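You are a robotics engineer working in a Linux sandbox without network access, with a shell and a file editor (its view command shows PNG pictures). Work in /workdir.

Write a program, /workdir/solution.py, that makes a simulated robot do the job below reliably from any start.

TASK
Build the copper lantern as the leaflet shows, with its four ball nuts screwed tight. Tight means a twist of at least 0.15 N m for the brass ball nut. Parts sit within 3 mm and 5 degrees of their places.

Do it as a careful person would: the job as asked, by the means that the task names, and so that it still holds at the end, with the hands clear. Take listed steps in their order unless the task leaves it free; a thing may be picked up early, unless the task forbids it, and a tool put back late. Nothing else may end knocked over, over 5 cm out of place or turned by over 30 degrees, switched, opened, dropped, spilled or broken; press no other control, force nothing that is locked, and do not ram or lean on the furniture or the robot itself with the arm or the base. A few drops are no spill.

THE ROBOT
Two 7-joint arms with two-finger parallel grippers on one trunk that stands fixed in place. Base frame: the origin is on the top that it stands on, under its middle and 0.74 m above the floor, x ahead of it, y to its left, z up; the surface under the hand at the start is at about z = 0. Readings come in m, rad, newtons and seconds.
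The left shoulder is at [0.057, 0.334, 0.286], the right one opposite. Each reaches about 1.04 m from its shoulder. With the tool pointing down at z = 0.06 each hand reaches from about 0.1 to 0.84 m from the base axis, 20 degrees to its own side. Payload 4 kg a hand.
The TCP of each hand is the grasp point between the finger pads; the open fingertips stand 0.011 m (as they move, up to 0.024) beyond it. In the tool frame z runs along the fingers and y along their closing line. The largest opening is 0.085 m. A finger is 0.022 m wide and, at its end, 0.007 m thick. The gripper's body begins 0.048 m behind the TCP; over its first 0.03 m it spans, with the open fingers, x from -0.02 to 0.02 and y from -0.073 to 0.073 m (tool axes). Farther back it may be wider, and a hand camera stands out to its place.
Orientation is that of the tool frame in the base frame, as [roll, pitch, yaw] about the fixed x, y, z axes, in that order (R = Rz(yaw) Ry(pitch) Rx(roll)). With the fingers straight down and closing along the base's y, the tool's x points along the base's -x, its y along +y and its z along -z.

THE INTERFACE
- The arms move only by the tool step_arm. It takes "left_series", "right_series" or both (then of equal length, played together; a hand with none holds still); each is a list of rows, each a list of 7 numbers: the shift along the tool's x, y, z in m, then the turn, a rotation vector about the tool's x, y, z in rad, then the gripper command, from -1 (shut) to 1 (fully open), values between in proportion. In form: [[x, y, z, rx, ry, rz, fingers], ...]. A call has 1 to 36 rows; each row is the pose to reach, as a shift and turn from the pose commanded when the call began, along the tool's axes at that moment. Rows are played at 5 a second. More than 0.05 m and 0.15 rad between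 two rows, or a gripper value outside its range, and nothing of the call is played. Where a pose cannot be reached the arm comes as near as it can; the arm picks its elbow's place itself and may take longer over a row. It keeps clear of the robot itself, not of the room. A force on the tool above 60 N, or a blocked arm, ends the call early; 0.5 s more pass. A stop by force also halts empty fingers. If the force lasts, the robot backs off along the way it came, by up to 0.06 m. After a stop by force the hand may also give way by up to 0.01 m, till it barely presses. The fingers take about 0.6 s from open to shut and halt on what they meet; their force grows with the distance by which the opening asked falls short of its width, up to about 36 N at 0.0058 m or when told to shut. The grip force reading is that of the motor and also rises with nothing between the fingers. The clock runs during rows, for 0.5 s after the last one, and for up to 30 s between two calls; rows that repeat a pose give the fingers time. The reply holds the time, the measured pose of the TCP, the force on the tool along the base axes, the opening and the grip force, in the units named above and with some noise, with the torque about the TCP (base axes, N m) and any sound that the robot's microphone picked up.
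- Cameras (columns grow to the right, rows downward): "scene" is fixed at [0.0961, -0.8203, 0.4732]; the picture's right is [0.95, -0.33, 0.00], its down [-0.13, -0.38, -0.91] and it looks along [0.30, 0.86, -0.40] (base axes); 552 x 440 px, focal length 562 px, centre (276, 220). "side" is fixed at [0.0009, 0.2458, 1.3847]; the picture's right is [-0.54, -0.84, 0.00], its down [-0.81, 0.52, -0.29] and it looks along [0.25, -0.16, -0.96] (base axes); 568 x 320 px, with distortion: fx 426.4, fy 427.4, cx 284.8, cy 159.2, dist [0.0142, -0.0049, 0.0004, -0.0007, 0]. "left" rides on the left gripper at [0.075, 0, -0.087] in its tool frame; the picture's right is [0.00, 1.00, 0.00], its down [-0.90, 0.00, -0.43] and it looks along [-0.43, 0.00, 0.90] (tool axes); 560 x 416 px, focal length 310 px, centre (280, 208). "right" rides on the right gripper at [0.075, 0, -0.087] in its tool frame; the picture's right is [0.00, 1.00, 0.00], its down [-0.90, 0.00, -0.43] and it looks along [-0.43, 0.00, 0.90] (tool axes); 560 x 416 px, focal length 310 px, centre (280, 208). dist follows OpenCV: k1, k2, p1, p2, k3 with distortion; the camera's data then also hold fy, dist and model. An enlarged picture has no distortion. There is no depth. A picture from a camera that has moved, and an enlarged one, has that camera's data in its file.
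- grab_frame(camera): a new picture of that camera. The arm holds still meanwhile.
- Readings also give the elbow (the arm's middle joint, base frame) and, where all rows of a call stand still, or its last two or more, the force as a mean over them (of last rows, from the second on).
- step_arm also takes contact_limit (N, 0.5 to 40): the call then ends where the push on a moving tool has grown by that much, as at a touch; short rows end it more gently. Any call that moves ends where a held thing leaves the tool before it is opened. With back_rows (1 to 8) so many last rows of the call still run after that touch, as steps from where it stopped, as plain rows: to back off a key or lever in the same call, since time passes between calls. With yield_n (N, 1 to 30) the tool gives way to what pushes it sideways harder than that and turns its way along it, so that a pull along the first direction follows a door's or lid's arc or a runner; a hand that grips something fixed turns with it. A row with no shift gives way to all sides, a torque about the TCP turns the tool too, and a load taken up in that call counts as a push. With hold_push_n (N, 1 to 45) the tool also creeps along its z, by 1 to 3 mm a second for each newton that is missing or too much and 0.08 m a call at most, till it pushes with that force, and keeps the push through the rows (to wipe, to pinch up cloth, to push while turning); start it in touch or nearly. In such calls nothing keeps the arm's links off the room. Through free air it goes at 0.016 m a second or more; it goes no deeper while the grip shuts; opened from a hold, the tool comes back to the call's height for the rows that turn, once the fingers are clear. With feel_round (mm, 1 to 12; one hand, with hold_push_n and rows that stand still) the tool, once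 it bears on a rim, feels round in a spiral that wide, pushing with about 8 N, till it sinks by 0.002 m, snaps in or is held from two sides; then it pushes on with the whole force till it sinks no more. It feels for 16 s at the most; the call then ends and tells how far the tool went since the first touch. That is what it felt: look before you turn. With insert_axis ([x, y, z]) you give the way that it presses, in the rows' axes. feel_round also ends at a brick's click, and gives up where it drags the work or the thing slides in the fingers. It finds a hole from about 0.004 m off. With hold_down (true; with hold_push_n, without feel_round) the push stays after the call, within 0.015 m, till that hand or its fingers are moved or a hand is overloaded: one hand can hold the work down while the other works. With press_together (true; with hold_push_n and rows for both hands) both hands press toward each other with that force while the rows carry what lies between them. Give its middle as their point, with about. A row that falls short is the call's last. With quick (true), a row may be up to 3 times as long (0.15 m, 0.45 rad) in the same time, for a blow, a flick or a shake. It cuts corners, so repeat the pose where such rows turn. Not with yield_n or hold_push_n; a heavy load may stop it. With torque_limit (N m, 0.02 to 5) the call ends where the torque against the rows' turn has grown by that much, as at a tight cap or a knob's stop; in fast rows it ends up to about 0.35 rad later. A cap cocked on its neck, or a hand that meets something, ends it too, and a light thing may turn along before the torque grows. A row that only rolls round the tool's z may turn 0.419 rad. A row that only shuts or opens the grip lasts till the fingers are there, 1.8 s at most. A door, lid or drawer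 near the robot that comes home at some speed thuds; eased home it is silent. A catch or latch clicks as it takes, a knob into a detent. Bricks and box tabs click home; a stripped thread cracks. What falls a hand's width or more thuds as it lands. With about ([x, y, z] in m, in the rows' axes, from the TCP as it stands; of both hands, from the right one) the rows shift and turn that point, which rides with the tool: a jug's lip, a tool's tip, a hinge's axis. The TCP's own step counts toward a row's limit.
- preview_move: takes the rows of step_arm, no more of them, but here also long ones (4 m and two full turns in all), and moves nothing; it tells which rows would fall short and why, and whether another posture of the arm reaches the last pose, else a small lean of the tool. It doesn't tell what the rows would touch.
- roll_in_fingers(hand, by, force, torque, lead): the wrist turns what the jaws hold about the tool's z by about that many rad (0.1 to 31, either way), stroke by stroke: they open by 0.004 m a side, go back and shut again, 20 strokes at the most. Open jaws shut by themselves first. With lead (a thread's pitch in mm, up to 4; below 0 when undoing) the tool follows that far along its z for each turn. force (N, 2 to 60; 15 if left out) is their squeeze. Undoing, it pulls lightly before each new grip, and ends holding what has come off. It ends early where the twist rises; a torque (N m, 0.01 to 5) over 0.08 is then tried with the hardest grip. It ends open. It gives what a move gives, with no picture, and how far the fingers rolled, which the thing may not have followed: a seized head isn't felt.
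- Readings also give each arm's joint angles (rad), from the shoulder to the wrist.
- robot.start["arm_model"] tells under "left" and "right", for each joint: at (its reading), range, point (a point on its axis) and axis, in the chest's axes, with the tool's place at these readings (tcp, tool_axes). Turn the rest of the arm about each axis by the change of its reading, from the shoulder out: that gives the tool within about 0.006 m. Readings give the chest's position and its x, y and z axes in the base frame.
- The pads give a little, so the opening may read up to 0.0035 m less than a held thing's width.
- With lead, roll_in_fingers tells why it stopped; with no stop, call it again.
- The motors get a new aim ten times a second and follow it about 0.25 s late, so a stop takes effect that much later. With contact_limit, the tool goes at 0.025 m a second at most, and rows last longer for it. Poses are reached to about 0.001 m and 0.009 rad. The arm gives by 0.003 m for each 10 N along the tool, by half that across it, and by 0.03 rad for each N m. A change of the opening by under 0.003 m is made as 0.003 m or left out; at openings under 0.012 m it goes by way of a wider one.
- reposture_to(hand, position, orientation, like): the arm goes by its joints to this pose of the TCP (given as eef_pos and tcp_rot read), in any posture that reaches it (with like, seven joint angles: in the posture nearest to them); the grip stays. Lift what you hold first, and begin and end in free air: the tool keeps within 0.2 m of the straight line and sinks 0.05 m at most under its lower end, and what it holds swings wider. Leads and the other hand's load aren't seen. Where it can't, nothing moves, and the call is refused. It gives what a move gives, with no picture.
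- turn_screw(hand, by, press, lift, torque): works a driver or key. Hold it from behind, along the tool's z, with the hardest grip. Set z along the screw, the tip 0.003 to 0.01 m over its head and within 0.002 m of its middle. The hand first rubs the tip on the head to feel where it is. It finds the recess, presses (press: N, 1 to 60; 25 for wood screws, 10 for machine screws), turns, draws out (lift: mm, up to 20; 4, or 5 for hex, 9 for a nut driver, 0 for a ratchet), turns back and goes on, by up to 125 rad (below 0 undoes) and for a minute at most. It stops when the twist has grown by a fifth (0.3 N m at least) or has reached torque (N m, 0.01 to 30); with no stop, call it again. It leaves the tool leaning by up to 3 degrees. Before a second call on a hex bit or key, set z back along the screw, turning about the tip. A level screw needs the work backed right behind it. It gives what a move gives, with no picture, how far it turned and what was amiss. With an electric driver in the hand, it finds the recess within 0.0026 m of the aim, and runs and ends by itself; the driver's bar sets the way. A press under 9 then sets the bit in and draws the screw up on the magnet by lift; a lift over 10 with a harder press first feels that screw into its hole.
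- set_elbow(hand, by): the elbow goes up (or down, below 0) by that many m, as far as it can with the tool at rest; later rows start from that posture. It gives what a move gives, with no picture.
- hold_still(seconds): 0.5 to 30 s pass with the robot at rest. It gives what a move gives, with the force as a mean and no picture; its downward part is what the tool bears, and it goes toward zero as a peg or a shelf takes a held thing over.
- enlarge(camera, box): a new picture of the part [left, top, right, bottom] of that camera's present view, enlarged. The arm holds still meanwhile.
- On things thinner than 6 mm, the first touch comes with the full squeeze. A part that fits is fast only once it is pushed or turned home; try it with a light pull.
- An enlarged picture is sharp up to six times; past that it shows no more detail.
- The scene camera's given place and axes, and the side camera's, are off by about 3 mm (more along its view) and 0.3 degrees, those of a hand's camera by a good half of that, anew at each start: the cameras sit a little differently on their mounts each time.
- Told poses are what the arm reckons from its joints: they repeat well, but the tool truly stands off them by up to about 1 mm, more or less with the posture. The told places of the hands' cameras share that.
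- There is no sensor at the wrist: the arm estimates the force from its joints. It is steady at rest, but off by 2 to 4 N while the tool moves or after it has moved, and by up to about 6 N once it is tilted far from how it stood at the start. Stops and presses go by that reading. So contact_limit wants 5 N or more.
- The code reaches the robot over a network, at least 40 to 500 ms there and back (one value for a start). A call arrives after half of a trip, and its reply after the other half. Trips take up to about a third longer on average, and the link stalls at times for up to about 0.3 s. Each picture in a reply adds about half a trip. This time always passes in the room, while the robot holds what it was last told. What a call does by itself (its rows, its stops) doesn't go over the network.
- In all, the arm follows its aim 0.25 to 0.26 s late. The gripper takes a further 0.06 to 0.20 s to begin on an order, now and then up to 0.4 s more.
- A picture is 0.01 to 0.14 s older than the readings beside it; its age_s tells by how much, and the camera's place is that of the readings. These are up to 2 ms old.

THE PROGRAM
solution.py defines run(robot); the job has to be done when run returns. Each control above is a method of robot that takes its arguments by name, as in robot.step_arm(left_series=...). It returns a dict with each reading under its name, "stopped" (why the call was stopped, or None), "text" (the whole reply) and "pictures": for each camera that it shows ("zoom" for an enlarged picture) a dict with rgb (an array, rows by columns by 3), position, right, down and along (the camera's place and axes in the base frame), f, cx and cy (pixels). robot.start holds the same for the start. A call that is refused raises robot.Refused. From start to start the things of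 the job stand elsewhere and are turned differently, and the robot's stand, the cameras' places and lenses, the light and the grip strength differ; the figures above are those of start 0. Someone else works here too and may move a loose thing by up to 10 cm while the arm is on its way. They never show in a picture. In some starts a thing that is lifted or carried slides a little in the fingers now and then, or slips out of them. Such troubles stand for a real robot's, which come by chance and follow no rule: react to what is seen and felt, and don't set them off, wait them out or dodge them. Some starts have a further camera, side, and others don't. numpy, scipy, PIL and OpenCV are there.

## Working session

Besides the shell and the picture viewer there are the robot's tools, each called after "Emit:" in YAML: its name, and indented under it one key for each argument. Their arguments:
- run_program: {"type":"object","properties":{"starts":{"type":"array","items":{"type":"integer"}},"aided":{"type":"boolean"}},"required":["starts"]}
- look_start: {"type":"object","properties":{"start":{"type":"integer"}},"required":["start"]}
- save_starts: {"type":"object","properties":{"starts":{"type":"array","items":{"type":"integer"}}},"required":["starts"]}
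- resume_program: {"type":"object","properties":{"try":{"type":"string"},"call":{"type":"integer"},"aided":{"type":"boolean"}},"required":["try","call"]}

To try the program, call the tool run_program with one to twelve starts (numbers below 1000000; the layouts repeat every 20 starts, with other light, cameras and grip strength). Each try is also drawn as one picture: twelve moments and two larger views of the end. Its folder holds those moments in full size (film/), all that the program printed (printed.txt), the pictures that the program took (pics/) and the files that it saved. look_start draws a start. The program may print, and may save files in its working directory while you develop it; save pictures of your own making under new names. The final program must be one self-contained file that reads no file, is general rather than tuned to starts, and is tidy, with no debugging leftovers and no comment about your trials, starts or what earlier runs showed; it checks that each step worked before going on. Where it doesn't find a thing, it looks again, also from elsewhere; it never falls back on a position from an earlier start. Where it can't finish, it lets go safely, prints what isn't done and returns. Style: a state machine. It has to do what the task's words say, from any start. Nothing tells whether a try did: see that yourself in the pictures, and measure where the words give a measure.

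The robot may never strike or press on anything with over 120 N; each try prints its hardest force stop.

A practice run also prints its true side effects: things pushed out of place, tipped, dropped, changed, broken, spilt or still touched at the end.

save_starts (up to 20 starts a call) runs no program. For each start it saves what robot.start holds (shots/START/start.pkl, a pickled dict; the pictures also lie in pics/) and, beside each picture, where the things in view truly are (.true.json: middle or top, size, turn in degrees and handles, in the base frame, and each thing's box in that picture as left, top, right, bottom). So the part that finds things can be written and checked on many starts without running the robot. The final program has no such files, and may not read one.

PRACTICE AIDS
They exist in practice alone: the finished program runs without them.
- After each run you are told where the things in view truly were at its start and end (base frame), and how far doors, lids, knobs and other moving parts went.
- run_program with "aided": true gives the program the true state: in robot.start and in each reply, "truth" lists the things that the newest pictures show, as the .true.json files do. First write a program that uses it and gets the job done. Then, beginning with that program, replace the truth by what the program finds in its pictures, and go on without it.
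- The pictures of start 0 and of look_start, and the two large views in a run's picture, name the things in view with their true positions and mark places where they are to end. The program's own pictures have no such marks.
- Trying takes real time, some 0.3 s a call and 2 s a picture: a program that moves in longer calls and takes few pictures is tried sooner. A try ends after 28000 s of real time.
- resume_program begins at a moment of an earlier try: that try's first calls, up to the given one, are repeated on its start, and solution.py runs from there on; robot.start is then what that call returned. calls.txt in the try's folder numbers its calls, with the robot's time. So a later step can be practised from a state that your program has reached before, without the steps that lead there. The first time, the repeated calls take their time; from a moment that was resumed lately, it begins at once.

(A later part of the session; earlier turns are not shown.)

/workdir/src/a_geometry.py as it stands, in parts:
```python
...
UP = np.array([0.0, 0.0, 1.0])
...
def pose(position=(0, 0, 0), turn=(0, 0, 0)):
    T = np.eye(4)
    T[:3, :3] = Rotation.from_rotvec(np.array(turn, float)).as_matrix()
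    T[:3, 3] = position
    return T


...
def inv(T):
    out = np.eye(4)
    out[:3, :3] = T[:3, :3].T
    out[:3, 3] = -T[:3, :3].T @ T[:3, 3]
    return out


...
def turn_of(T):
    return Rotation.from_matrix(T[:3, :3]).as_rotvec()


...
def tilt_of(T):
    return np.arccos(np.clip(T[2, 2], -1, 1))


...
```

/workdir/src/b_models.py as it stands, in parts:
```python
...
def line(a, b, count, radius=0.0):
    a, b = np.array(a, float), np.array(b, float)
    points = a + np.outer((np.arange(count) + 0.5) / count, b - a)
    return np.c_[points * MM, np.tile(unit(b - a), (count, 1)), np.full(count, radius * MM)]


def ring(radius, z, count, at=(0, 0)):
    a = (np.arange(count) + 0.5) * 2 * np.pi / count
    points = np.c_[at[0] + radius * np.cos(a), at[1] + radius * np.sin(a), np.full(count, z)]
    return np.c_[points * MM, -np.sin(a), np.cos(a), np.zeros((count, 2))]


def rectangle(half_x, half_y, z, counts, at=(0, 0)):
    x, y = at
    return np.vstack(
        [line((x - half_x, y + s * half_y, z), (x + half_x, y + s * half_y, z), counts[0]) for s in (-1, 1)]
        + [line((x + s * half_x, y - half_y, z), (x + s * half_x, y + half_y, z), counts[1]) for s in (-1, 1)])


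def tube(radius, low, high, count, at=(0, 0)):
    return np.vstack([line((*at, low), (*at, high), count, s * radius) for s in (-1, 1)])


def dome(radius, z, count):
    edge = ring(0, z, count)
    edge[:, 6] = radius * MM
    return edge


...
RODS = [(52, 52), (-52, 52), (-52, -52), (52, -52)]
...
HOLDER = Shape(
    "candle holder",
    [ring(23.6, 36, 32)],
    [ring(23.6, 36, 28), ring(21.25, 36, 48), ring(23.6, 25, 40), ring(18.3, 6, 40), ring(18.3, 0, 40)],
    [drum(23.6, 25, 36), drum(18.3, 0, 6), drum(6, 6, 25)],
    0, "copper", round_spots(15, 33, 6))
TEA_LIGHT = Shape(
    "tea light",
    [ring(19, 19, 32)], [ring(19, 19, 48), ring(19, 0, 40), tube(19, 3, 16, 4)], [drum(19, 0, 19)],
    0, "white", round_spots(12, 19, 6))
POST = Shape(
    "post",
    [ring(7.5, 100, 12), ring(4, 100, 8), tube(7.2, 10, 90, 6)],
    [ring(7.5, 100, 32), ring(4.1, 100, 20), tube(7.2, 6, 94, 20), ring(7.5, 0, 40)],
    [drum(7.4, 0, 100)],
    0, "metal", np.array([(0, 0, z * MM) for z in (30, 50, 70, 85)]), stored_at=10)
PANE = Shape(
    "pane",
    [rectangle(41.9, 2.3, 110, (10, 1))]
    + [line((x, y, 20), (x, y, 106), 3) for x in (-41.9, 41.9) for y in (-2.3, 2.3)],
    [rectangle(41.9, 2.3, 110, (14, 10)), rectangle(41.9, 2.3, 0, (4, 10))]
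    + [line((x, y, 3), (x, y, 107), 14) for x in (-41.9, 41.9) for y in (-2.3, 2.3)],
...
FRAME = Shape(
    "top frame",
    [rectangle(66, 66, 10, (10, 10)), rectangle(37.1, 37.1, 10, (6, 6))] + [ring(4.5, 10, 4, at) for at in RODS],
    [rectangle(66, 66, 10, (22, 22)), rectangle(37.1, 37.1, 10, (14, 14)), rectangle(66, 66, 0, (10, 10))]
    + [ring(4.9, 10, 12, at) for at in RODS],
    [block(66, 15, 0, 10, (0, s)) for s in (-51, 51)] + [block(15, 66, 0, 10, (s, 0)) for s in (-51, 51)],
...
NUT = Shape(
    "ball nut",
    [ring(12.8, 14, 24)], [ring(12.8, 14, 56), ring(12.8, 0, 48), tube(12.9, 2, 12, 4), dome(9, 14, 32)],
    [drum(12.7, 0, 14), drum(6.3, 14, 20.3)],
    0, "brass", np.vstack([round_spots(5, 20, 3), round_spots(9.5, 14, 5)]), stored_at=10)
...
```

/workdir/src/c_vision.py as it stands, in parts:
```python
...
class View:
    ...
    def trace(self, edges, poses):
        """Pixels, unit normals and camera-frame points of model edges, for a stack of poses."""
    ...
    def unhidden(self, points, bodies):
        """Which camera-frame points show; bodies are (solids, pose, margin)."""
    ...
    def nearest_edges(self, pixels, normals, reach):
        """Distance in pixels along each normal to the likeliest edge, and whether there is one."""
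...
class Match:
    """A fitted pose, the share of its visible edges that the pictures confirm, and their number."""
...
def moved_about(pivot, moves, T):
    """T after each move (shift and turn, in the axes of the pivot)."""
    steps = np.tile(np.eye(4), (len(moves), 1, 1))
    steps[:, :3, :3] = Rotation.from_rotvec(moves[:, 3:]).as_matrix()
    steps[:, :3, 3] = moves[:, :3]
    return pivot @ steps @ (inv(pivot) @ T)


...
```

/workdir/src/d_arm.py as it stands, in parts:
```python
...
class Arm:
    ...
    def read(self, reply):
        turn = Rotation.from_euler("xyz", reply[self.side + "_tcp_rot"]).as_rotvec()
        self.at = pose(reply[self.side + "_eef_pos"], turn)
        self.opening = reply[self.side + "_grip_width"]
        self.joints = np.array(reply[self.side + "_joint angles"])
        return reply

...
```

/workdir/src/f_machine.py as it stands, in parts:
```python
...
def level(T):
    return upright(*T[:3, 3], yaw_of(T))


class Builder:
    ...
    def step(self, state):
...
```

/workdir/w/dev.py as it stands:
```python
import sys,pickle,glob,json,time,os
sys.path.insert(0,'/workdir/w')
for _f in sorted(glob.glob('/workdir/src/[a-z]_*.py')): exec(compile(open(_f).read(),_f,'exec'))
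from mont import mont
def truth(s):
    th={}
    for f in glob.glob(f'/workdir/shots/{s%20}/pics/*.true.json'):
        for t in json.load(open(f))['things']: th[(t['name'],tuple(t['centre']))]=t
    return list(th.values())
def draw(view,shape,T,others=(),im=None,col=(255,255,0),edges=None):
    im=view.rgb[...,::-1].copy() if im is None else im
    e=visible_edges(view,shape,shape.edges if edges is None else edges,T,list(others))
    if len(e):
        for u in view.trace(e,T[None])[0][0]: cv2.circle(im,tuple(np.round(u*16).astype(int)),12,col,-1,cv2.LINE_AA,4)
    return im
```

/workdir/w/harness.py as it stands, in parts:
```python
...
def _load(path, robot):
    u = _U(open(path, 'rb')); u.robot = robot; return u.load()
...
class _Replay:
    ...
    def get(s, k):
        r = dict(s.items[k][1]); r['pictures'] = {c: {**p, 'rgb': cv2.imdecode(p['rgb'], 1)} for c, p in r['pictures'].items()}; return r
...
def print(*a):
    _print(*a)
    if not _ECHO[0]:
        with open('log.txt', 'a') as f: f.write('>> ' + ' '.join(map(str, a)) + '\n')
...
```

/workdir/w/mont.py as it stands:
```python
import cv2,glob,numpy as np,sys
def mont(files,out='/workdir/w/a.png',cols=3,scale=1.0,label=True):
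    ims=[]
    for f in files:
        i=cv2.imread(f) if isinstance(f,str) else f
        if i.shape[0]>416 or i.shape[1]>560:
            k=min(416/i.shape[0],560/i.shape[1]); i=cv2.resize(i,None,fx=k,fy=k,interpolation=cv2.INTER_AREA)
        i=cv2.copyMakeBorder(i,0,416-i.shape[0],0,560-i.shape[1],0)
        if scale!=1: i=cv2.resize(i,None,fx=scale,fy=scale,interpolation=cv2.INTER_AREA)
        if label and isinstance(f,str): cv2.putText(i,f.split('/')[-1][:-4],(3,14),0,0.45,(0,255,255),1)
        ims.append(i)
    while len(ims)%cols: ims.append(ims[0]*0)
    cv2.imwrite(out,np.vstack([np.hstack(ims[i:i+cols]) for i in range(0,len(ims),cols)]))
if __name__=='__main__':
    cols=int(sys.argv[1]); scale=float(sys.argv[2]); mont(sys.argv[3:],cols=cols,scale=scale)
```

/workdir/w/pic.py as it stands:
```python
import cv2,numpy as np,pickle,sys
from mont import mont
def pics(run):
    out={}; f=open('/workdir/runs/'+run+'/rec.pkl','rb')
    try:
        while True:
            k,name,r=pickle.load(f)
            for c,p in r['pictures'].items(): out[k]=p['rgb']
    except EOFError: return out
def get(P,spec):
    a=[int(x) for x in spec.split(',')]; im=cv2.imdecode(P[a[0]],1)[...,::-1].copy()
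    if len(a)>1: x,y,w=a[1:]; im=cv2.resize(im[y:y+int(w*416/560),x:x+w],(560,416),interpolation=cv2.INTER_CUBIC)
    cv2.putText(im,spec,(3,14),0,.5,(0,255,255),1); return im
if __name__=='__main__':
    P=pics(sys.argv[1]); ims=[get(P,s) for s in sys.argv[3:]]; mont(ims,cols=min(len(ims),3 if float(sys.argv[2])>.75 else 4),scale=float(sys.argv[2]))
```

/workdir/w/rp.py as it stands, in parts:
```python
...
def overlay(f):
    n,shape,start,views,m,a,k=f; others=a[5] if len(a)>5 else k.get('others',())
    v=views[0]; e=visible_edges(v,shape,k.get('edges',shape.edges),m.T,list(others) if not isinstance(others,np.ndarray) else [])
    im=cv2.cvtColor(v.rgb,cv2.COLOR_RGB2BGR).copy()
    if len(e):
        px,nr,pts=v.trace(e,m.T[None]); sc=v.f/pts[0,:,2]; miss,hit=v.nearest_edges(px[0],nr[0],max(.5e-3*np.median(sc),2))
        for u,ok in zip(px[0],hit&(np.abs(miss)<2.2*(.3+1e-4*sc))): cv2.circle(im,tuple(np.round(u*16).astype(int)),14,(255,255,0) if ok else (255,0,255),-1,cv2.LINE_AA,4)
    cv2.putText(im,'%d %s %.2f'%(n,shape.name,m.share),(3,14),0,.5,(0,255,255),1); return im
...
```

```bash
cd /workdir/w; python3 -c "
exec(open('dev.py').read())
seen=set()
for t in truth(0):
    print(t['name'],np.round(np.array(t['centre'])*1e3,1),np.round(np.array(t['size'])*1e3,1),{k:v for k,v in t.items() if k not in ('name','centre','size','box')})
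" | cut -c1-250; grep -v "^  #.*step_arm" ../runs/008_start0/log.txt | cut -c1-150 | head -90
```

```text
lantern base [329.  56.  73.] [136. 136. 145.] {'yaw': 99.0, 'tilt': 0, 'foot_top_z': [0.0, 0.145]}
copper candle holder [145. -97.  18.] [47. 47. 36.] {'yaw': -161.0, 'tilt': 0, 'foot_top_z': [0.0, 0.036]}
white tea light [ 454. -170.   10.] [38. 38. 19.] {'yaw': -106.0, 'tilt': 0, 'foot_top_z': [0.0, 0.019]}
copper post [315. 357.  60.] [ 15.  15. 100.] {'yaw': -74.0, 'tilt': 0, 'foot_top_z': [0.01, 0.11]}
amber pane [323. -72.  61.] [ 84.   5. 110.] {'yaw': 5.0, 'tilt': 0, 'foot_top_z': [0.006, 0.116]}
copper post [329. 307.  60.] [ 15.  15. 100.] {'yaw': -74.0, 'tilt': 0, 'foot_top_z': [0.01, 0.11]}
amber pane [ 327. -120.   61.] [ 84.   5. 110.] {'yaw': 5.0, 'tilt': 0, 'foot_top_z': [0.006, 0.116]}
copper post [344. 257.  60.] [ 15.  15. 100.] {'yaw': -74.0, 'tilt': 0, 'foot_top_z': [0.01, 0.11]}
amber pane [ 331. -167.   61.] [ 84.   5. 110.] {'yaw': 5.0, 'tilt': 0, 'foot_top_z': [0.006, 0.116]}
copper post [359. 207.  60.] [ 15.  15. 100.] {'yaw': -74.0, 'tilt': 0, 'foot_top_z': [0.01, 0.11]}
amber pane [ 335. -215.   61.] [ 84.   5. 110.] {'yaw': 5.0, 'tilt': 0, 'foot_top_z': [0.006, 0.116]}
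walnut top frame [483. 249.  17.] [132. 132.  10.] {'yaw': -92.0, 'tilt': 0, 'foot_top_z': [0.012, 0.022]}
copper pyramid roof [ 362. -366.   37.] [78. 78. 73.] {'yaw': -163.0, 'tilt': 0, 'foot_top_z': [0.0, 0.073]}
brass ball nut [173.  88.  12.] [26. 26. 23.] {'yaw': 20.0, 'tilt': 0, 'foot_top_z': [0.0, 0.023]}
brass ball nut [369. 425.  12.] [26. 26. 23.] {'yaw': -49.0, 'tilt': 0, 'foot_top_z': [0.0, 0.023]}
brass ball nut [152. 288.  12.] [26. 26. 23.] {'yaw': -127.0, 'tilt': 0, 'foot_top_z': [0.0, 0.023]}
#0 t=0 SURVEY
  #31 locate lantern base 0.93/467 d [ 1.47 -0.61 -0.1 ] [ 2.66 -0.19  2.33]
  #31 locate lantern base 0.91/466 d [-0.22  0.09 -0.24] [-0.81 -2.29  2.5 ]
  #31 locate lantern base 0.94/466 d [ 0.02  1.68 -0.3 ] [-2.67 -0.11  2.58]
  #31 locate lantern base 0.96/466 d [ 1.66  1.71 -0.12] [-1.13  0.75  2.5 ]
  #31 locate lantern base 0.93/467 d [ 0.02 -0.17  0.07] [ 2.79  0.92 -0.15]
  #31 locate lantern base 0.91/466 d [ 0.03  0.14 -0.06] [ 0.41 -1.53  0.05]
  #31 locate lantern base 0.95/466 d [ 0.04 -0.02 -0.13] [-1.91 -0.5   0.1 ]
  #31 locate lantern base 0.96/466 d [-0.07  0.06  0.06] [-1.47  0.65 -0.  ]
  #40 locate lantern base 0.93/466 d [-1.49 -0.63  0.22] [ 1.8  -0.91  0.82]
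  #40 locate lantern base 0.96/467 d [-1.7  -0.33  0.4 ] [-0.44 -0.79  0.12]
  #40 locate lantern base 0.98/466 d [-1.91 -0.64  0.38] [-1.12 -1.97  0.89]
  #40 locate lantern base 0.97/451 d [-2.02 -0.88  0.43] [ 0.94 -3.61  0.42]
  #40 locate lantern base 0.92/465 d [ 0.04  0.02 -0.12] [1.4  0.86 0.29]
  #40 locate lantern base 0.96/467 d [0.02 0.07 0.05] [-0.8   0.99 -0.44]
  #40 locate lantern base 0.97/466 d [ 0.09 -0.06  0.02] [-1.45 -0.09  0.34]
  #40 locate lantern base 0.98/451 d [-0.18 -0.03  0.08] [ 0.58 -1.84 -0.12]
  #40 locate pane rack 0.94/172 d [-0.1   0.28 -0.96] [-0.88  1.63  4.01]
  #40 locate post rack 0.41/190 d [ 0.22 -2.42  0.29] [-0.14 -0.86 12.13]
  #40 locate post rack 0.97/198 d [0.27 0.06 0.67] [-0.51 -1.35  1.32]
#40 t=91 CHOOSE
#41 t=91 APPROACH candle holder left cost 0.2 lean 0  [144.43 -97.81  -0.3 ]
  #43 locate candle holder 0.91/134 d [-0.3  -0.76  1.13] [0.23 0.63 0.  ]
#46 t=116 GRASP
  #47 locate candle holder 0.97/160 d [-1.16 -0.33 -0.34] [-0.98 -9.64 -0.03]
#48 t=118 CARRY
#50 t=124 ALIGN
  #51 fit candle holder 0.98/113 d [ 0.57 -0.11  0.72] [  1.81 -11.66   0.  ]
  #51 locate candle holder 0.98/112 d [ 0.52 -0.1  -2.24] [  1.41 -12.41   0.  ]
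  #52 locate lantern 0.97/378 d [-0.17 -0.24  0.15] [-0.89 -0.55  0.9 ]
  #55 fit candle holder 0.99/113 d [ 0.12  0.   -0.1 ] [0.63 0.06 0.  ]
  #55 locate candle holder 0.99/113 d [ 0.15  0.   -3.1 ] [0.65 0.08 0.  ]
  #56 locate lantern 0.89/204 d [-0.19 -0.01 -0.81] [-0.25 -1.79  0.67]
#59 t=138 INSERT
>> candle holder: touched True at -2.3 mm
#60 t=142 RELEASE
#62 t=147 CHECK
  #64 locate lantern 0.99/396 d [0.24 0.18 0.61] [-0.15  0.91 -0.56]
  #65 locate candle holder 0.99/128 d [-0.36  0.04  1.88] [ -0.47 -11.98  -0.08]
>>    check [-0.3 -0.  -1.9] [-0.    0.01  0.  ]
#65 t=148 CHOOSE
#67 t=154 APPROACH tea light right cost 1.3 lean 0  [ 452.87 -170.58   -0.58]
  #69 locate tea light 0.99/107 d [ 0.31 -0.3  -1.04] [-1.11 -7.66  0.04]
#72 t=168 GRASP
  #73 locate tea light 0.95/108 d [-0.42 -0.22  0.98] [ 0.88 -2.29  0.01]
#75 t=172 CARRY
#77 t=177 ALIGN
  #78 fit tea light 1.00/70 d [0.51 0.43 0.19] [-2.6  -5.65 -0.  ]
  #78 locate tea light 1.00/71 d [ 0.49  0.44 -2.8 ] [-2.61 -6.18 -0.  ]
  #79 locate lantern 0.91/396 d [ 0.41 -0.02 -0.12] [-0.81  0.48 -1.01]
  #86 fit tea light 1.00/70 d [ 0.03  0.   -0.04] [ 0.   -0.89  0.  ]
  #86 locate tea light 1.00/70 d [ 0.03 -0.01 -3.04] [-0.03 -1.16 -0.  ]
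  #87 locate lantern 0.92/265 d [ 0.04 -0.08 -0.17] [ 0.52 -0.06 -0.09]
#90 t=197 INSERT
>> tea light: touched True at -0.9 mm
#93 t=205 RELEASE
#95 t=209 CHECK
  #97 locate lantern 0.94/409 d [0.04 0.09 0.2 ] [-0.51  0.64 -0.3 ]
  #98 locate tea light 1.00/84 d [ 0.81 -0.59  1.26] [-18.19  35.16  -0.29]
>>    check [ 0.7  0.7 -1.3] [-0.01 -0.04  0.  ]
#98 t=210 CHOOSE
#100 t=216 APPROACH post left cost 0.5 lean 0  [314.46 356.62   9.6 ]
  #102 locate post 1.00/148 d [ 0.37  0.47 -0.84] [-1.48  3.24  0.02]
#105 t=229 GRASP
  #106 locate post 0.99/137 d [ 0.9  -0.14 -0.87] [0.83 3.81 0.02]
#108 t=233 CARRY
#110 t=238 ALIGN
  #111 fit post 0.95/91 d [-0.18 -0.27  0.53] [ 1.8  -6.84  0.  ]
  #111 locate post 0.93/91 d [-0.43 -0.3  -1.81] [ 1.41 -2.93  0.  ]
  #112 locate lantern 0.89/525 d [ 0.21 -0.06  0.4 ] [1.   0.12 1.04]
  #117 fit post 0.98/93 d [ 0.12  0.08 -0.26] [ 0.69 -0.99 -0.  ]
  #117 locate post 0.97/93 d [-0.06  0.09 -2.7 ] [-0.08  1.65 -0.  ]
  #118 locate lantern 0.88/491 d [-0.21  0.35 -0.19] [-0.08 -0.54  0.95]
#121 t=251 INSERT
>> post: touched True at 2.4 mm
#124 t=263 RELEASE
#126 t=266 CHECK
  #128 locate lantern 0.87/418 d [-0.26 -0.3   0.11] [1.33 0.   0.43]
  #129 locate post 0.98/130 d [ 1.55  0.95 -6.29] [ 0.11 -9.1  -0.03]
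>>    check [-0.7 -1.6  6.3] [ 0.01  0.   -0.  ]
#129 t=268 CHOOSE
#130 t=268 APPROACH post left cost 0.5 lean 0  [358.33 206.81   9.78]
  #133 locate post 0.92/148 d [ 1.59 -0.29 -0.89] [ 1.9   6.31 -0.02]
#136 t=287 GRASP
  #137 locate post 0.98/128 d [ 1.87  0.05 -0.81] [-0.68  4.82 -0.  ]
#139 t=290 CARRY
#141 t=295 ALIGN
  #142 fit post 0.89/93 d [-0.57  0.26  0.72] [-2.01  1.31  0.  ]
  #142 locate post 0.85/93 d [-0.99  0.23 -1.14] [-1.22  7.85  0.  ]
  #143 locate lantern 0.82/460 d [-0.36 -0.48 -0.3 ] [ 2.35 -0.3  -0.93]
```

```bash
cd /workdir/w; python3 pic.py 008_start0 0.85 43 47 51 65 69 73 78 98 102 106 111 129
```

```text
(no output)
```

View /workdir/w/a.png

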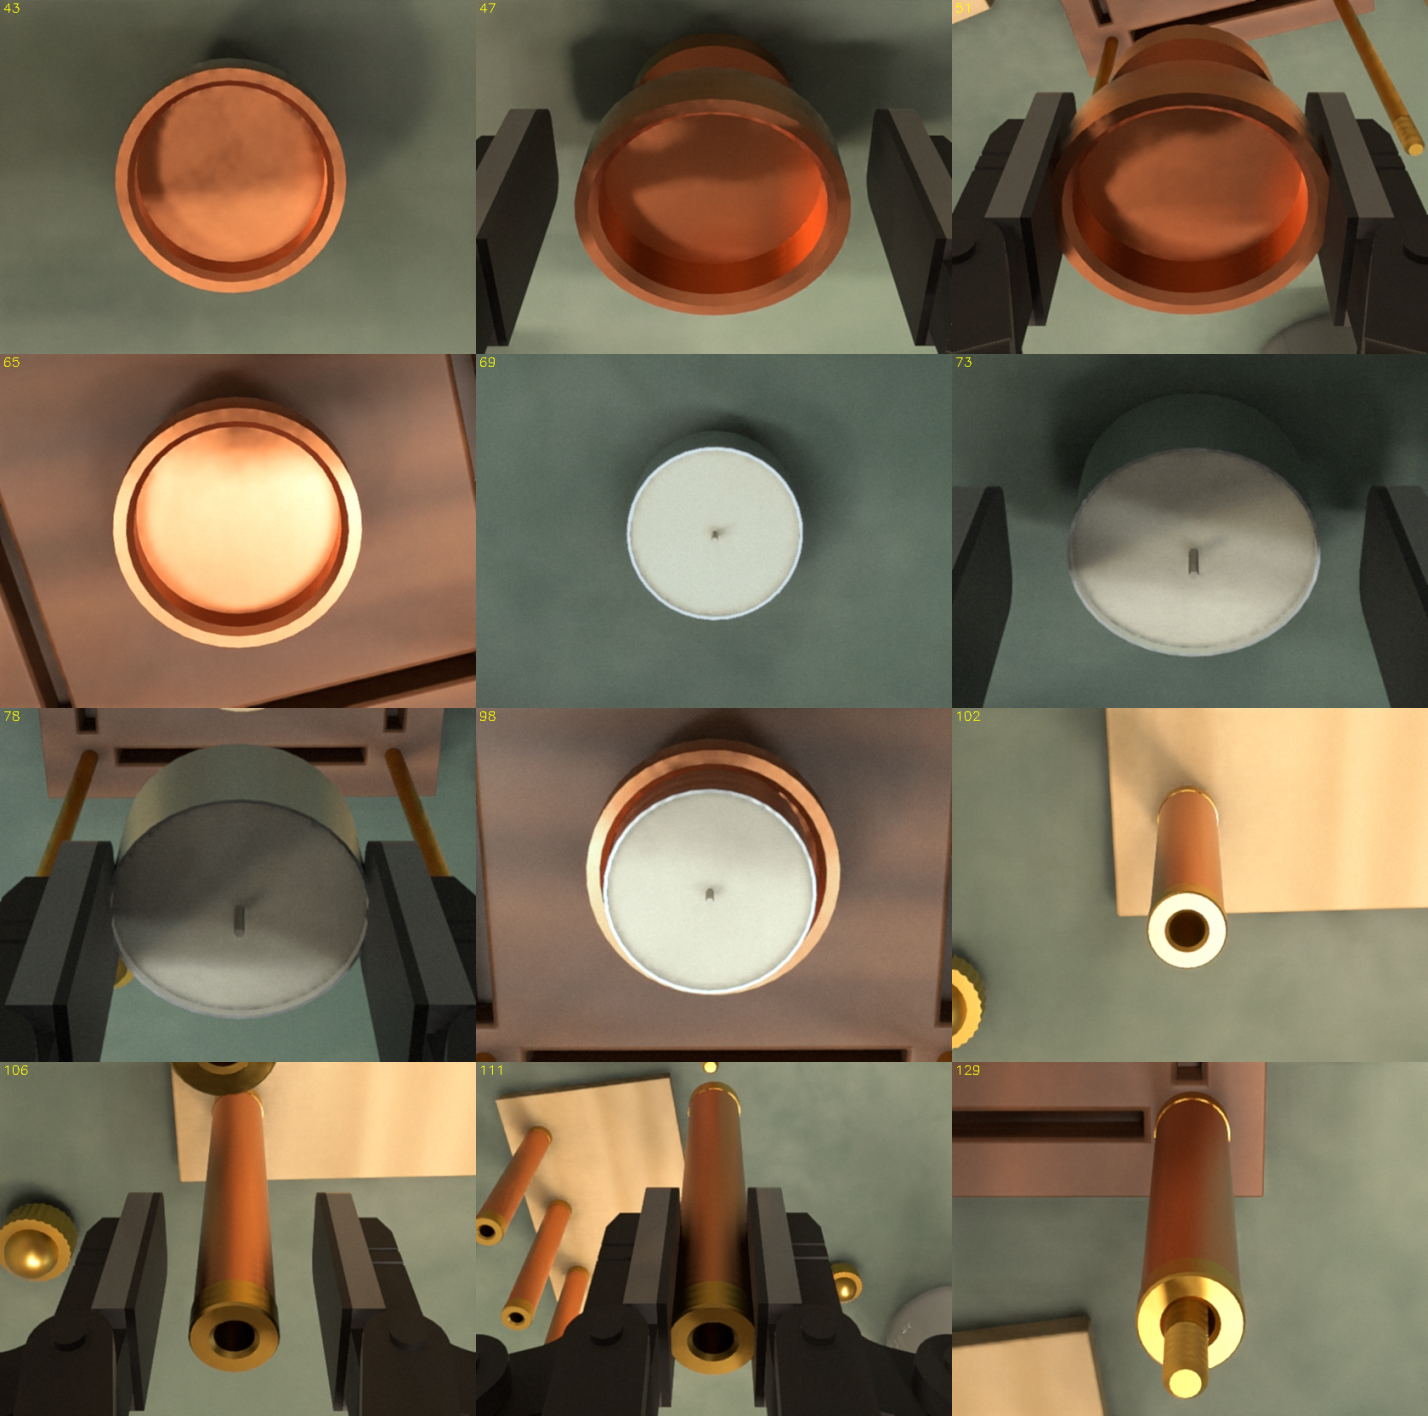

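```bash
cd /workdir/w; cat > t_bundle.py <<'EOF'
exec(open('rp.py').read().split("if __name__")[0])
import io,contextlib
def collect(runs):
    """(shape, kind, view, T, others, group)"""
    out=[]
    for run in runs:
        folder='/workdir/runs/'+run; g=0
        for f in sorted(glob.glob(folder+'/ck/*.pkl')):
            n,st=os.path.basename(f)[:-4].split('_',1); n=int(n)
            if st=='APPROACH': g+=1
            if st not in('APPROACH','GRASP','ALIGN','CHECK'): continue
            R=_Replay(folder,n) if not 'R' in dir() or R.folder!=folder else R; R.folder=folder; R.n=n
            b,s=_load(f,R); _ROBOT[0]=R; k=len(_FITS)
            with contextlib.redirect_stdout(io.StringIO()):
                try: b.step(s)
                except (KeyboardInterrupt,Exception): pass
            F=[x for x in _FITS[k:] if x[1].name!='lantern']
            if F:
                n,shape,start,views,m,a,kw=F[0]; others=a[5] if len(a)>5 else ()
                v=views[0]; v.fields={}
                out.append((shape.name,st,v,m.T,others,(run,g),n))
            del _FITS[:]
    return out
def bundle(shape,items,build,p0,sig,verbose=True):
    names=list(p0); p=np.array([p0[k] for k in names],float); ps=np.array([sig.get(k,1.0) for k in names]); pstart=p.copy()
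    Ts=[it[3].copy() for it in items]; N=len(items); P=len(p)
    for width in (1.5,1.2,.9,.6,.5,.4,.4):
        E=[np.vstack(build(**dict(zip(names,p+1e-3*np.eye(P+1)[k,1:])))) for k in range(P+1)]
        H=np.zeros((P+6*N,)*2); gr=np.zeros(P+6*N); rms=[]
        def add(J,r,idx): H[np.ix_(idx,idx)]+=J.T@J; gr[idx]+=J.T@r
        for i,(nm,st,v,_,others,g,n) in enumerate(items):
            T=Ts[i]; vis=v.unhidden(v.trace(E[0],T[None])[2][0],[(shape.solids,T,-.6e-3)]+list(others))
            px,nr,pts=v.trace(E[0][vis],moved_about(pose(T[:3,3]),np.vstack([np.zeros(6),np.eye(6)*1e-5]),T))
            sc=v.f/pts[0,:,2]; miss,hit=v.nearest_edges(px[0],nr[0],max(width*1e-3*np.median(sc),2))
            J=np.c_[np.array([((v.trace(E[k][vis],T[None])[0][0]-px[0])*nr[0]).sum(1)/1e-3 for k in range(1,P+1)]).T,((px[1:]-px[0])*nr[0]).sum(2).T/1e-5*1e-3]
            noise=.3+1e-4*sc; w=np.sqrt(hit/(1+(miss/np.maximum(.4*width*1e-3*sc,noise))**2)/noise**2*min(1,60/len(miss)))
            idx=np.r_[np.arange(P),P+6*i+np.arange(6)]; add(J*w[:,None],miss*w,idx); rms.append((hit&(np.abs(miss)<2.2*noise)).mean())
            own=P+6*i+np.arange(6); tilt=np.cross(T[:3,2],UP)*1e3
            s=np.array([50,50,50,*[{'ALIGN':5,'CHECK':4}.get(st,2)*(5 if shape is PANE else 1)]*2,300 if shape.period else .01]); r=np.r_[0,0,0,tilt[:2],0]
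            if st in('APPROACH','GRASP'): s[2]=.4; r[2]=(shape.stored_at*(T[2,3]>.003)-T[2,3])*1e3
            add(np.diag(1/s),r/s,own)
            if st=='GRASP' and i and items[i-1][1]=='APPROACH':
                s=np.array([.3,.3,.3,1.5,1.5,2]); d=np.r_[(Ts[i-1]-T)[:3,3],T[:3,:3]@turn_of(inv(T)@Ts[i-1])]*1e3
                if not shape.period: s[5]=1e5
                add(np.c_[-np.diag(1/s),np.diag(1/s)],d/s,np.r_[own-6,own])
        add(np.diag(1/ps),(pstart-p)/ps,np.arange(P))
        x=np.linalg.solve(H,gr); p+=x[:P]
        for i in range(N): Ts[i]=moved_about(pose(Ts[i][:3,3]),x[None,P+6*i:P+6*i+6]*1e-3,Ts[i])[0]
    sd=np.sqrt(np.diag(np.linalg.inv(H))[:P])
    print(shape.name,' '.join('%s=%.2f(%.2f)'%z for z in zip(names,p,sd)))
    if verbose: print('  '+' | '.join('%s z%.1f t%.0f s%.2f'%(it[1][:2],T[2,3]*1e3,tilt_of(T)*1e3,s) for it,T,s in zip(items,Ts,rms)))
    return dict(zip(names,p)),Ts
def show(shape,items,build,p,Ts,which):
    ims=[overlay((items[i][6],shape,None,[items[i][2]],Match(Ts[i],0,0),(0,0,0,0,0,items[i][4]),{'edges':np.vstack(build(**p))})) for i in which]
    return ims
EOF
cat > t_b1.py <<'EOF'
exec(open('t_bundle.py').read())
I=collect(['008_start0','009_start0'])
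of=lambda s:[i for i in I if i[0]==s.name]
ims=[]
f=lambda r1,r2,z2,r3,z3,r4,z4,z5:[ring(r1,36,56),ring(r2,36,48),ring(r1,z2,40),ring(r3,z3,48),ring(r4,z4,40),ring(r4,z5,40)]
p,T=bundle(HOLDER,of(HOLDER),f,dict(r1=23.6,r2=21.25,z2=25,r3=20,z3=27.5,r4=18.3,z4=6,z5=0),dict(r1=.3,z5=.5)); ims+=show(HOLDER,of(HOLDER),f,p,T,[1,2])
f=lambda r1,z1,r2,z2,r3:[ring(r1,z1,48),ring(r2,z2,40),tube(r3,3,16,4)]
p,T=bundle(TEA_LIGHT,of(TEA_LIGHT),f,dict(r1=19,z1=19,r2=19,z2=0,r3=19),dict(r1=.2,r2=.2,z2=.3)); ims+=show(TEA_LIGHT,of(TEA_LIGHT),f,p,T,[2])
f=lambda r1,r2,r3,z3,z4,z5:[ring(r1,100,32),ring(r2,100,20),tube(r3,10,90,20),ring(r1,z3,32),ring(r1,z4,32),ring(r1,z5,32)]
p,T=bundle(POST,of(POST),f,dict(r1=7.5,r2=4.1,r3=7.2,z3=0,z4=8,z5=92),dict(r1=.3,z3=1,z4=2,z5=2)); ims+=show(POST,of(POST),f,p,T,[1,2,3])
f=lambda r1,z1,z2,r3,z3,r4:[ring(r1,z1,56),ring(r1,z2,48),dome(r3,z3,32),ring(r4,z1,32)]
p,T=bundle(NUT,of(NUT),f,dict(r1=12.8,z1=14,z2=2,r3=9,z3=14,r4=9),dict(r1=.2)); ims+=show(NUT,of(NUT),f,p,T,[1,2])
f=lambda a,b,z1,c,r:[rectangle(a,a,z1,(22,22)),rectangle(b,b,z1,(14,14)),rectangle(c,c,0,(10,10))]+[ring(r,z1,12,at) for at in RODS]
p,T=bundle(FRAME,of(FRAME),f,dict(a=66,b=37.1,z1=10,c=66,r=4.9),dict(z1=.2)); ims+=show(FRAME,of(FRAME),f,p,T,[2])
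mont(ims,cols=3,scale=.85)
EOF
time python3 t_b1.py
```

```text
candle holder r1=23.49(0.04) r2=21.10(0.03) z2=26.00(0.13) r3=20.00(1.00) z3=27.50(1.00) r4=17.88(0.08) z4=6.76(0.22) z5=0.70(0.23)
  AP z-0.1 t0 s0.91 | GR z-0.1 t0 s0.97 | AL z176.0 t1 s0.98 | CH z19.9 t1 s0.98
tea light r1=19.11(0.03) z1=18.36(0.25) r2=19.00(0.05) z2=0.03(0.26) r3=19.03(0.06)
  AP z-0.0 t1 s0.99 | GR z-0.1 t0 s0.92 | AL z175.6 t5 s1.00 | CH z43.3 t3 s0.90
post r1=7.45(0.01) r2=4.31(0.01) r3=7.45(0.01) z3=-0.40(0.28) z4=6.43(0.23) z5=93.28(0.05)
  AP z10.0 t1 s0.96 | GR z10.1 t1 s0.95 | AL z175.0 t8 s0.98 | CH z26.3 t2 s0.96 | AP z10.0 t1 s0.95 | GR z9.9 t1 s0.97 | AL z174.3 t9 s0.95 | CH z26.3 t1 s0.96 | AP z10.0 t1 s0.96 | GR z10.0 t1 s0.97 | AL z174.7 t3 s0.97 | CH z26.2 t1 s0.96 | AP z10.0 t1 s0.97 | GR z10.1 t1 s0.95 | AL z175.2 t3 s0.98 | CH z26.4 t2 s0.97
ball nut r1=12.91(0.04) z1=13.95(0.39) z2=3.73(0.43) r3=9.02(0.05) z3=14.49(0.39) r4=9.10(0.04)
  AP z0.1 t0 s0.95 | GR z0.3 t0 s0.97 | AL z174.8 t2 s0.97<string>:41: RuntimeWarning: divide by zero encountered in divide
<string>:30: RuntimeWarning: invalid value encountered in matmul
/workdir/src/c_vision.py:53: RuntimeWarning: invalid value encountered in cast
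  index = np.clip((pixels + 0.5).astype(np.int32), 0, self.size - 1)
numpy/_core/fromnumeric.py:3860: RuntimeWarning: Mean of empty slice.
  return _methods._mean(a, axis=axis, dtype=dtype,
numpy/_core/_methods.py:144: RuntimeWarning: invalid value encountered in scalar divide
  ret = ret.dtype.type(ret / rcount)
Traceback (most recent call last):
  File "/workdir/w/t_b1.py", line 14, in <module>
    p,T=bundle(FRAME,of(FRAME),f,dict(a=66,b=37.1,z1=10,c=66,r=4.9),dict(z1=.2)); ims+=show(FRAME,of(FRAME),f,p,T,[2])
        ~~~~~~^^^^^^^^^^^^^^^^^^^^^^^^^^^^^^^^^^^^^^^^^^^^^^^^^^^^^^^^^^^^^^^^^^
  File "<string>", line 34, in bundle
  File "/workdir/src/c_vision.py", line 121, in nearest_edges
    steps = np.arange(-np.ceil(reach) - 1.5, np.ceil(reach) + 1.6, 0.5)
ValueError: arange: cannot compute length

real	0m9.425s
user	0m9.107s
sys	0m0.530s
```

```bash
cd /workdir/w; sed -i 's/^            px,nr,pts=v.trace(E\[0\]\[vis\]/            if vis.sum()<6: print("none visible",n); rms.append(0); H[P+6*i:P+6*i+6,P+6*i:P+6*i+6]+=np.eye(6); continue\n&/' t_bundle.py; python3 t_b1.py 2>&1 | tail -4; python3 - <<'EOF'
import cv2
a=cv2.imread('a.png'); cv2.imwrite('b.png',a); print(a.shape)
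EOF
python3 pic.py 009_start0 0.85 225 229 234 251 229,200,20,160 234,200,20,160 229,200,280,160 234,200,280,160 251,180,220,200
```

```text
none visible 357
none visible 372
top frame a=nan(1.00) b=nan(1.00) z1=nan(0.20) c=nan(1.00) r=nan(1.00)
  AP znan tnan s0.00 | GR znan tnan s0.00 | AL znan tnan s0.00 | CH znan tnan s0.00
(1062, 1428, 3)
```

View /workdir/w/a.png

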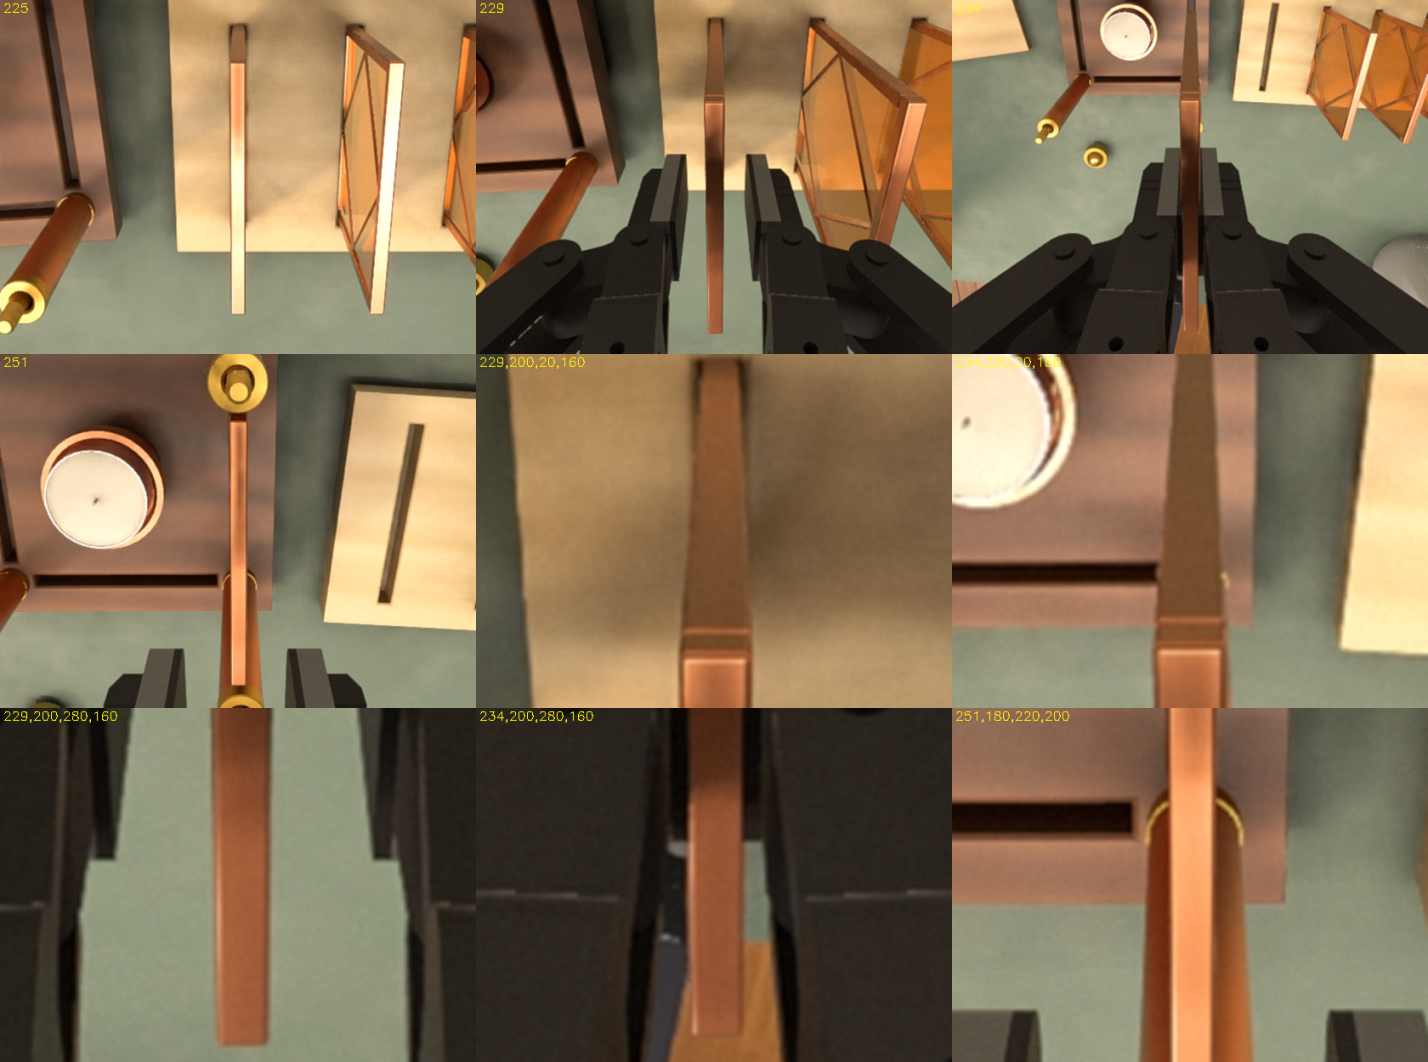

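```bash
cd /workdir/w; sed -i 's/s=np.array(\[50,50,50,/s=np.array([50.,50,50,/; s/\*\[{.ALIGN.:5,.CHECK.:4}.get(st,2)\*(5 if shape is PANE else 1)\]\*2/*[{"ALIGN":5,"CHECK":4}.get(st,2)]*2/' t_bundle.py
python3 - <<'EOF'
s=open('/workdir/w/t_bundle.py').read()
s=s.replace("            add(np.diag(1/s),r/s,own)\n","""            A=np.eye(6)
            if shape is PANE: A[3:,3:]=level(T)[:3,:3].T; r=A@r; s[3]=25
            add(np.diag(1/s)@A,r/s,own)
""")
open('/workdir/w/t_bundle.py','w').write(s)
EOF
cat > t_b1.py <<'EOF'
exec(open('t_bundle.py').read())
I=collect(['008_start0','009_start0'])
of=lambda s:[i for i in I if i[0]==s.name]
ims=[]
f=lambda a,b,z1,c,r:[rectangle(a,a,z1,(22,22)),rectangle(b,b,z1,(14,14)),rectangle(c,c,0,(10,10))]+[ring(r,z1,12,at) for at in RODS]
p,T=bundle(FRAME,of(FRAME),f,dict(a=66,b=37.1,z1=10,c=66,r=4.9),dict(z1=.2)); ims+=show(FRAME,of(FRAME),f,p,T,[1,3])
def f(a1,a2,t,t2,zt,zj):
    return [line((-a1,s*t,zt),(a1,s*t,zt),14) for s in(-1,1)]+[line((s*a1,-1.5,zt),(s*a1,1.5,zt),10) for s in(-1,1)]+[line((s*a2,-1.5,z),(s*a2,1.5,z),n) for s in(-1,1) for z,n in((.5,10),(zj,6))]+[line((x,y,3),(x,y,107),14) for x in(-a2,a2) for y in(-t2,t2)]
p,T=bundle(PANE,of(PANE),f,dict(a1=41.5,a2=41.9,t=2.3,t2=2.3,zt=110,zj=105),dict(zt=.2,a2=.2,zj=2)); ims+=show(PANE,of(PANE),f,p,T,[-4,-3,-2,-1])
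it=of(PANE)
for k in range(len(it)-2):
    if it[k][1]=='GRASP' and it[k+1][1]=='ALIGN':
        A=inv(it[k][2].tool)@T[k]; B=inv(it[k+1][2].tool)@T[k+1]; print((B-A)[:3,3]*1e3, A[:3,:3]@turn_of(inv(A)@B)*1e3)
mont(ims,cols=3,scale=.85)
EOF
python3 t_b1.py 2>&1 | tail -14
```

```text
top frame a=65.84(0.05) b=37.01(0.04) z1=9.83(0.17) c=65.98(0.08) r=4.90(0.04)
  AP z11.7 t1 s0.92 | GR z11.6 t2 s0.92 | AL z186.6 t14 s0.93 | CH z125.6 t3 s0.95
pane a1=41.43(0.04) a2=41.65(0.08) t=2.16(0.01) t2=2.41(0.01) zt=110.09(0.13) zj=105.11(0.25)
  AP z6.6 t3 s0.97 | GR z6.7 t5 s0.82 | AL z171.7 t6 s0.98 | CH z14.1 t0 s0.92 | AP z6.0 t2 s0.89 | GR z6.2 t2 s0.89 | AL z176.9 t4 s1.00 | AP z5.8 t1 s0.97 | GR z5.9 t1 s0.90 | AL z175.5 t5 s0.95 | CH z14.1 t6 s0.99 | AP z5.6 t3 s0.89 | GR z5.7 t3 s0.63 | AL z182.3 t7 s0.93 | CH z14.5 t5 s0.89 | AP z6.3 t0 s0.94 | GR z6.0 t1 s0.89 | AL z174.5 t8 s1.00 | CH z15.2 t17 s0.97 | AP z5.8 t2 s0.91 | GR z5.9 t2 s0.89 | AL z173.7 t4 s0.75 | CH z14.5 t1 s0.95
[-3.48 -0.11  3.48] [-3.5   9.53 25.37]
[ 0.9  -1.62  0.16] [ 6.44  2.27 -2.85]
[-1.75 -0.33 -0.01] [-4.23 -6.21 18.19]
[ 2.13 -3.73 -4.94] [ 5.47 -1.28 52.98]
[-2.05 -2.56 -0.07] [6.06 1.71 3.39]
[-2.97  1.7   1.61] [ -8.92 -12.81  -1.7 ]
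```

```bash
cd /workdir; cut -c1-330 runs/010_start0/log.txt; echo; cut -c1-330 runs/011_start0/log.txt; tail -32 solution.py; ls runs/011_start0
```

```text
>> mis [-4.24 -0.81 -0.58] [ 3.68 -5.62 -5.58]
>> 778.5 [372.3 114.8 168.8] h 0.932 [2.3, -2.2, 4.0] [0.03, 0.17, -0.09] 0.0253 [ 0.67  0.74 -0.53  1.33  0.37  1.18 -0.3 ]
  #394 roll_in_fingers: fingers rolled: 6.301 | strokes: 3
>> 801.1 [373.  115.6 167.7] h -2.224 [1.1, -0.3, -0.1] [0.03, 0.29, -0.08] 0.0384 [ 1.23  0.71  0.5   1.36 -0.35  1.17 -2.91]
>> ['stopped', 'text', 'clock', 'chest position', 'chest axes', 'fingers rolled', 'strokes', 'pictures']
  #396 roll_in_fingers: fingers rolled: 12.601 | strokes: 5
>> 860.0 [373.4 115.6 166.3] h -2.267 [0.4, -1.6, 0.2] [0.23, 0.28, -0.21] 0.0384 [ 1.24  0.71  0.53  1.37 -0.38  1.17 -2.93]
  #398 roll_in_fingers: fingers rolled: 15.882 | strokes: 6
>> 931.7 [373.7 116.1 163.7] h -2.440 [-0.6, -0.4, 0.7] [-0.04, -0.02, -0.21] 0.0384 [ 1.3   0.73  0.63  1.38 -0.46  1.17 -3.05]
  #400 roll_in_fingers: fingers rolled: 3.368 | strokes: 4 | stopped: the twist at the wrist rose to the torque asked for
>> 966.8 [372.9 115.9 163.2] h 0.344 [1.7, -0.4, -0.9] [-0.02, 0.34, -0.09] 0.0384 [ 0.91  0.68 -0.08  1.36  0.05  1.1  -0.65]

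  #393 locate lantern 0.74/250 d [0.17 0.1  0.04] [ 1.4  -0.22 -0.7 ]
>> lantern [328.43  55.38] 0.153 0.74 250
  #394 roll_in_fingers: fingers rolled: 15.882 | strokes: 6
>> 841.2 [374.1 116.3 165.6] h -2.379 [-0.8, -1.5, -0.5] [0.0, -0.02, -0.04] 15.882 None
  #395 roll_in_fingers: fingers rolled: 15.708 | strokes: 6
>> 913.1 [373.2 116.2 164. ] h -2.377 [-0.8, -1.2, -1.5] [-0.04, 0.06, -0.02] 15.708 None
  #396 roll_in_fingers: fingers rolled: 6.51 | strokes: 5 | stopped: the twist at the wrist rose to the torque asked for
>> 961.8 [373.4 116.2 164. ] h 0.333 [0.8, 0.0, -1.9] [-0.19, 0.23, -0.09] 6.51 the twist at the wrist rose to the torque asked for
  #397 locate lantern 0.80/353 d [ 1.45 -0.96 -0.05] [-1.71  2.26 -1.11]
>> lantern [329.48  56.76] 0.154 0.7988668555240793 353
>> [(5, 0.01), (9, 0.02), (21, 0.18), (26, 0.09), (31, 0.19), (43, 0.25), (47, 0.21), (58, 0.23), (68, 0.2), (73, 0.02)]
>> free [0.07, 0.17, -0.07]
  #412 locate lantern 0.81/332 d [-0.38 -0.17 -0.05] [-1.04  0.85  0.52]
>> lantern [329.07  56.82] 0.153 0.8102409638554217 332
  #413 roll_in_fingers: fingers rolled: 6.178 | strokes: 9 | stopped: the twist at the wrist rose to the torque asked for
>> 1057.4 [374.  116.8 162.9] h 0.030 [1.7, -0.4, -0.5] [-0.01, 0.17, -0.19] 6.178 the twist at the wrist rose to the torque asked for
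  #414 locate lantern 0.78/329 d [ 0.97 -0.17  0.04] [0.53 0.51 1.25]
>> lantern [330.04  57.03] 0.152 0.7781155015197568 329
>> [(4, 0.06), (10, 0.0), (23, -0.01), (28, -0.08), (35, -0.02), (42, 0.0), (56, -0.07), (62, -0.04), (67, -0.13), (74, -0.06)]
>> free [-0.14, 0.44, -0.27]
  #429 locate lantern 0.81/313 d [-0.16 -0.48 -0.4 ] [ 0.69 -0.08  0.05]
>> lantern [329.9   57.51] 0.152 0.805111821086262 313
def run(robot):
    resume = globals().get('_RESUME')
    rec = _Rec(robot, resume[1] if resume else 0)
    builder, state = _restore('/workdir/runs/' + resume[0], resume[1], rec) if resume else (Builder(rec), State.SURVEY)
    try:
        if '_experiment' in globals(): _ROBOT[0] = rec; return _experiment(builder, state, rec)
        _drive(builder, state, rec)
    except Exception:
        _log(_tb.format_exc()); raise
_RESUME=('009_start0',392)
def _experiment(b, state, robot):
    arm=b.plan.arm
    arm.read(robot.start); arm.aim=arm.at
    def show(r):
        arm.read(r); arm.aim=arm.at
        print(r['clock'],arm.at[:3,3]*1e3,'h %.3f'%heading_of(arm.at),r['right_ft_force'],r['right_torque'],r.get('fingers rolled'),r['stopped'])
    def lantern():
        L=b.world.lantern(); v=arm.look(); m=locate(L,b.world.base.T,[v],(.004,.004,0,0,0,.15),[.01,.01,.001,.003,.003,.2],step=.0012); b.world.move_base(m.T); print('lantern',m.T[:2,3]*1e3,'%.3f'%yaw_of(m.T),m.share,m.count)
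    def probe():
        arm.grip(0); h0=heading_of(arm.at); out=[]
        for k in range(10):
            T=arm.aim@pose(turn=(0,0,.008))
            r=arm.read(robot.step_arm(right_series=arm.rows([T]*3))); arm.aim=T; out.append((round(-wrap(heading_of(arm.at)-h0)*1e3),r['right_torque'][2]))
        print(out); arm.grip(.038); arm.slide(arm.aim); print('free',robot.hold_still(seconds=.5)['right_torque']); lantern()
    lantern()
    for tq in (.3,.5):
        for _ in range(5):
            r=robot.roll_in_fingers(hand='right',by=31,force=15,torque=tq,lead=1.0); show(r)
            if r['stopped']: break
        lantern()
        if tq<.4: probe()
    probe()
calls.txt
film
film.png
log.txt
pics
printed.txt
rec.pkl
solution.py
```

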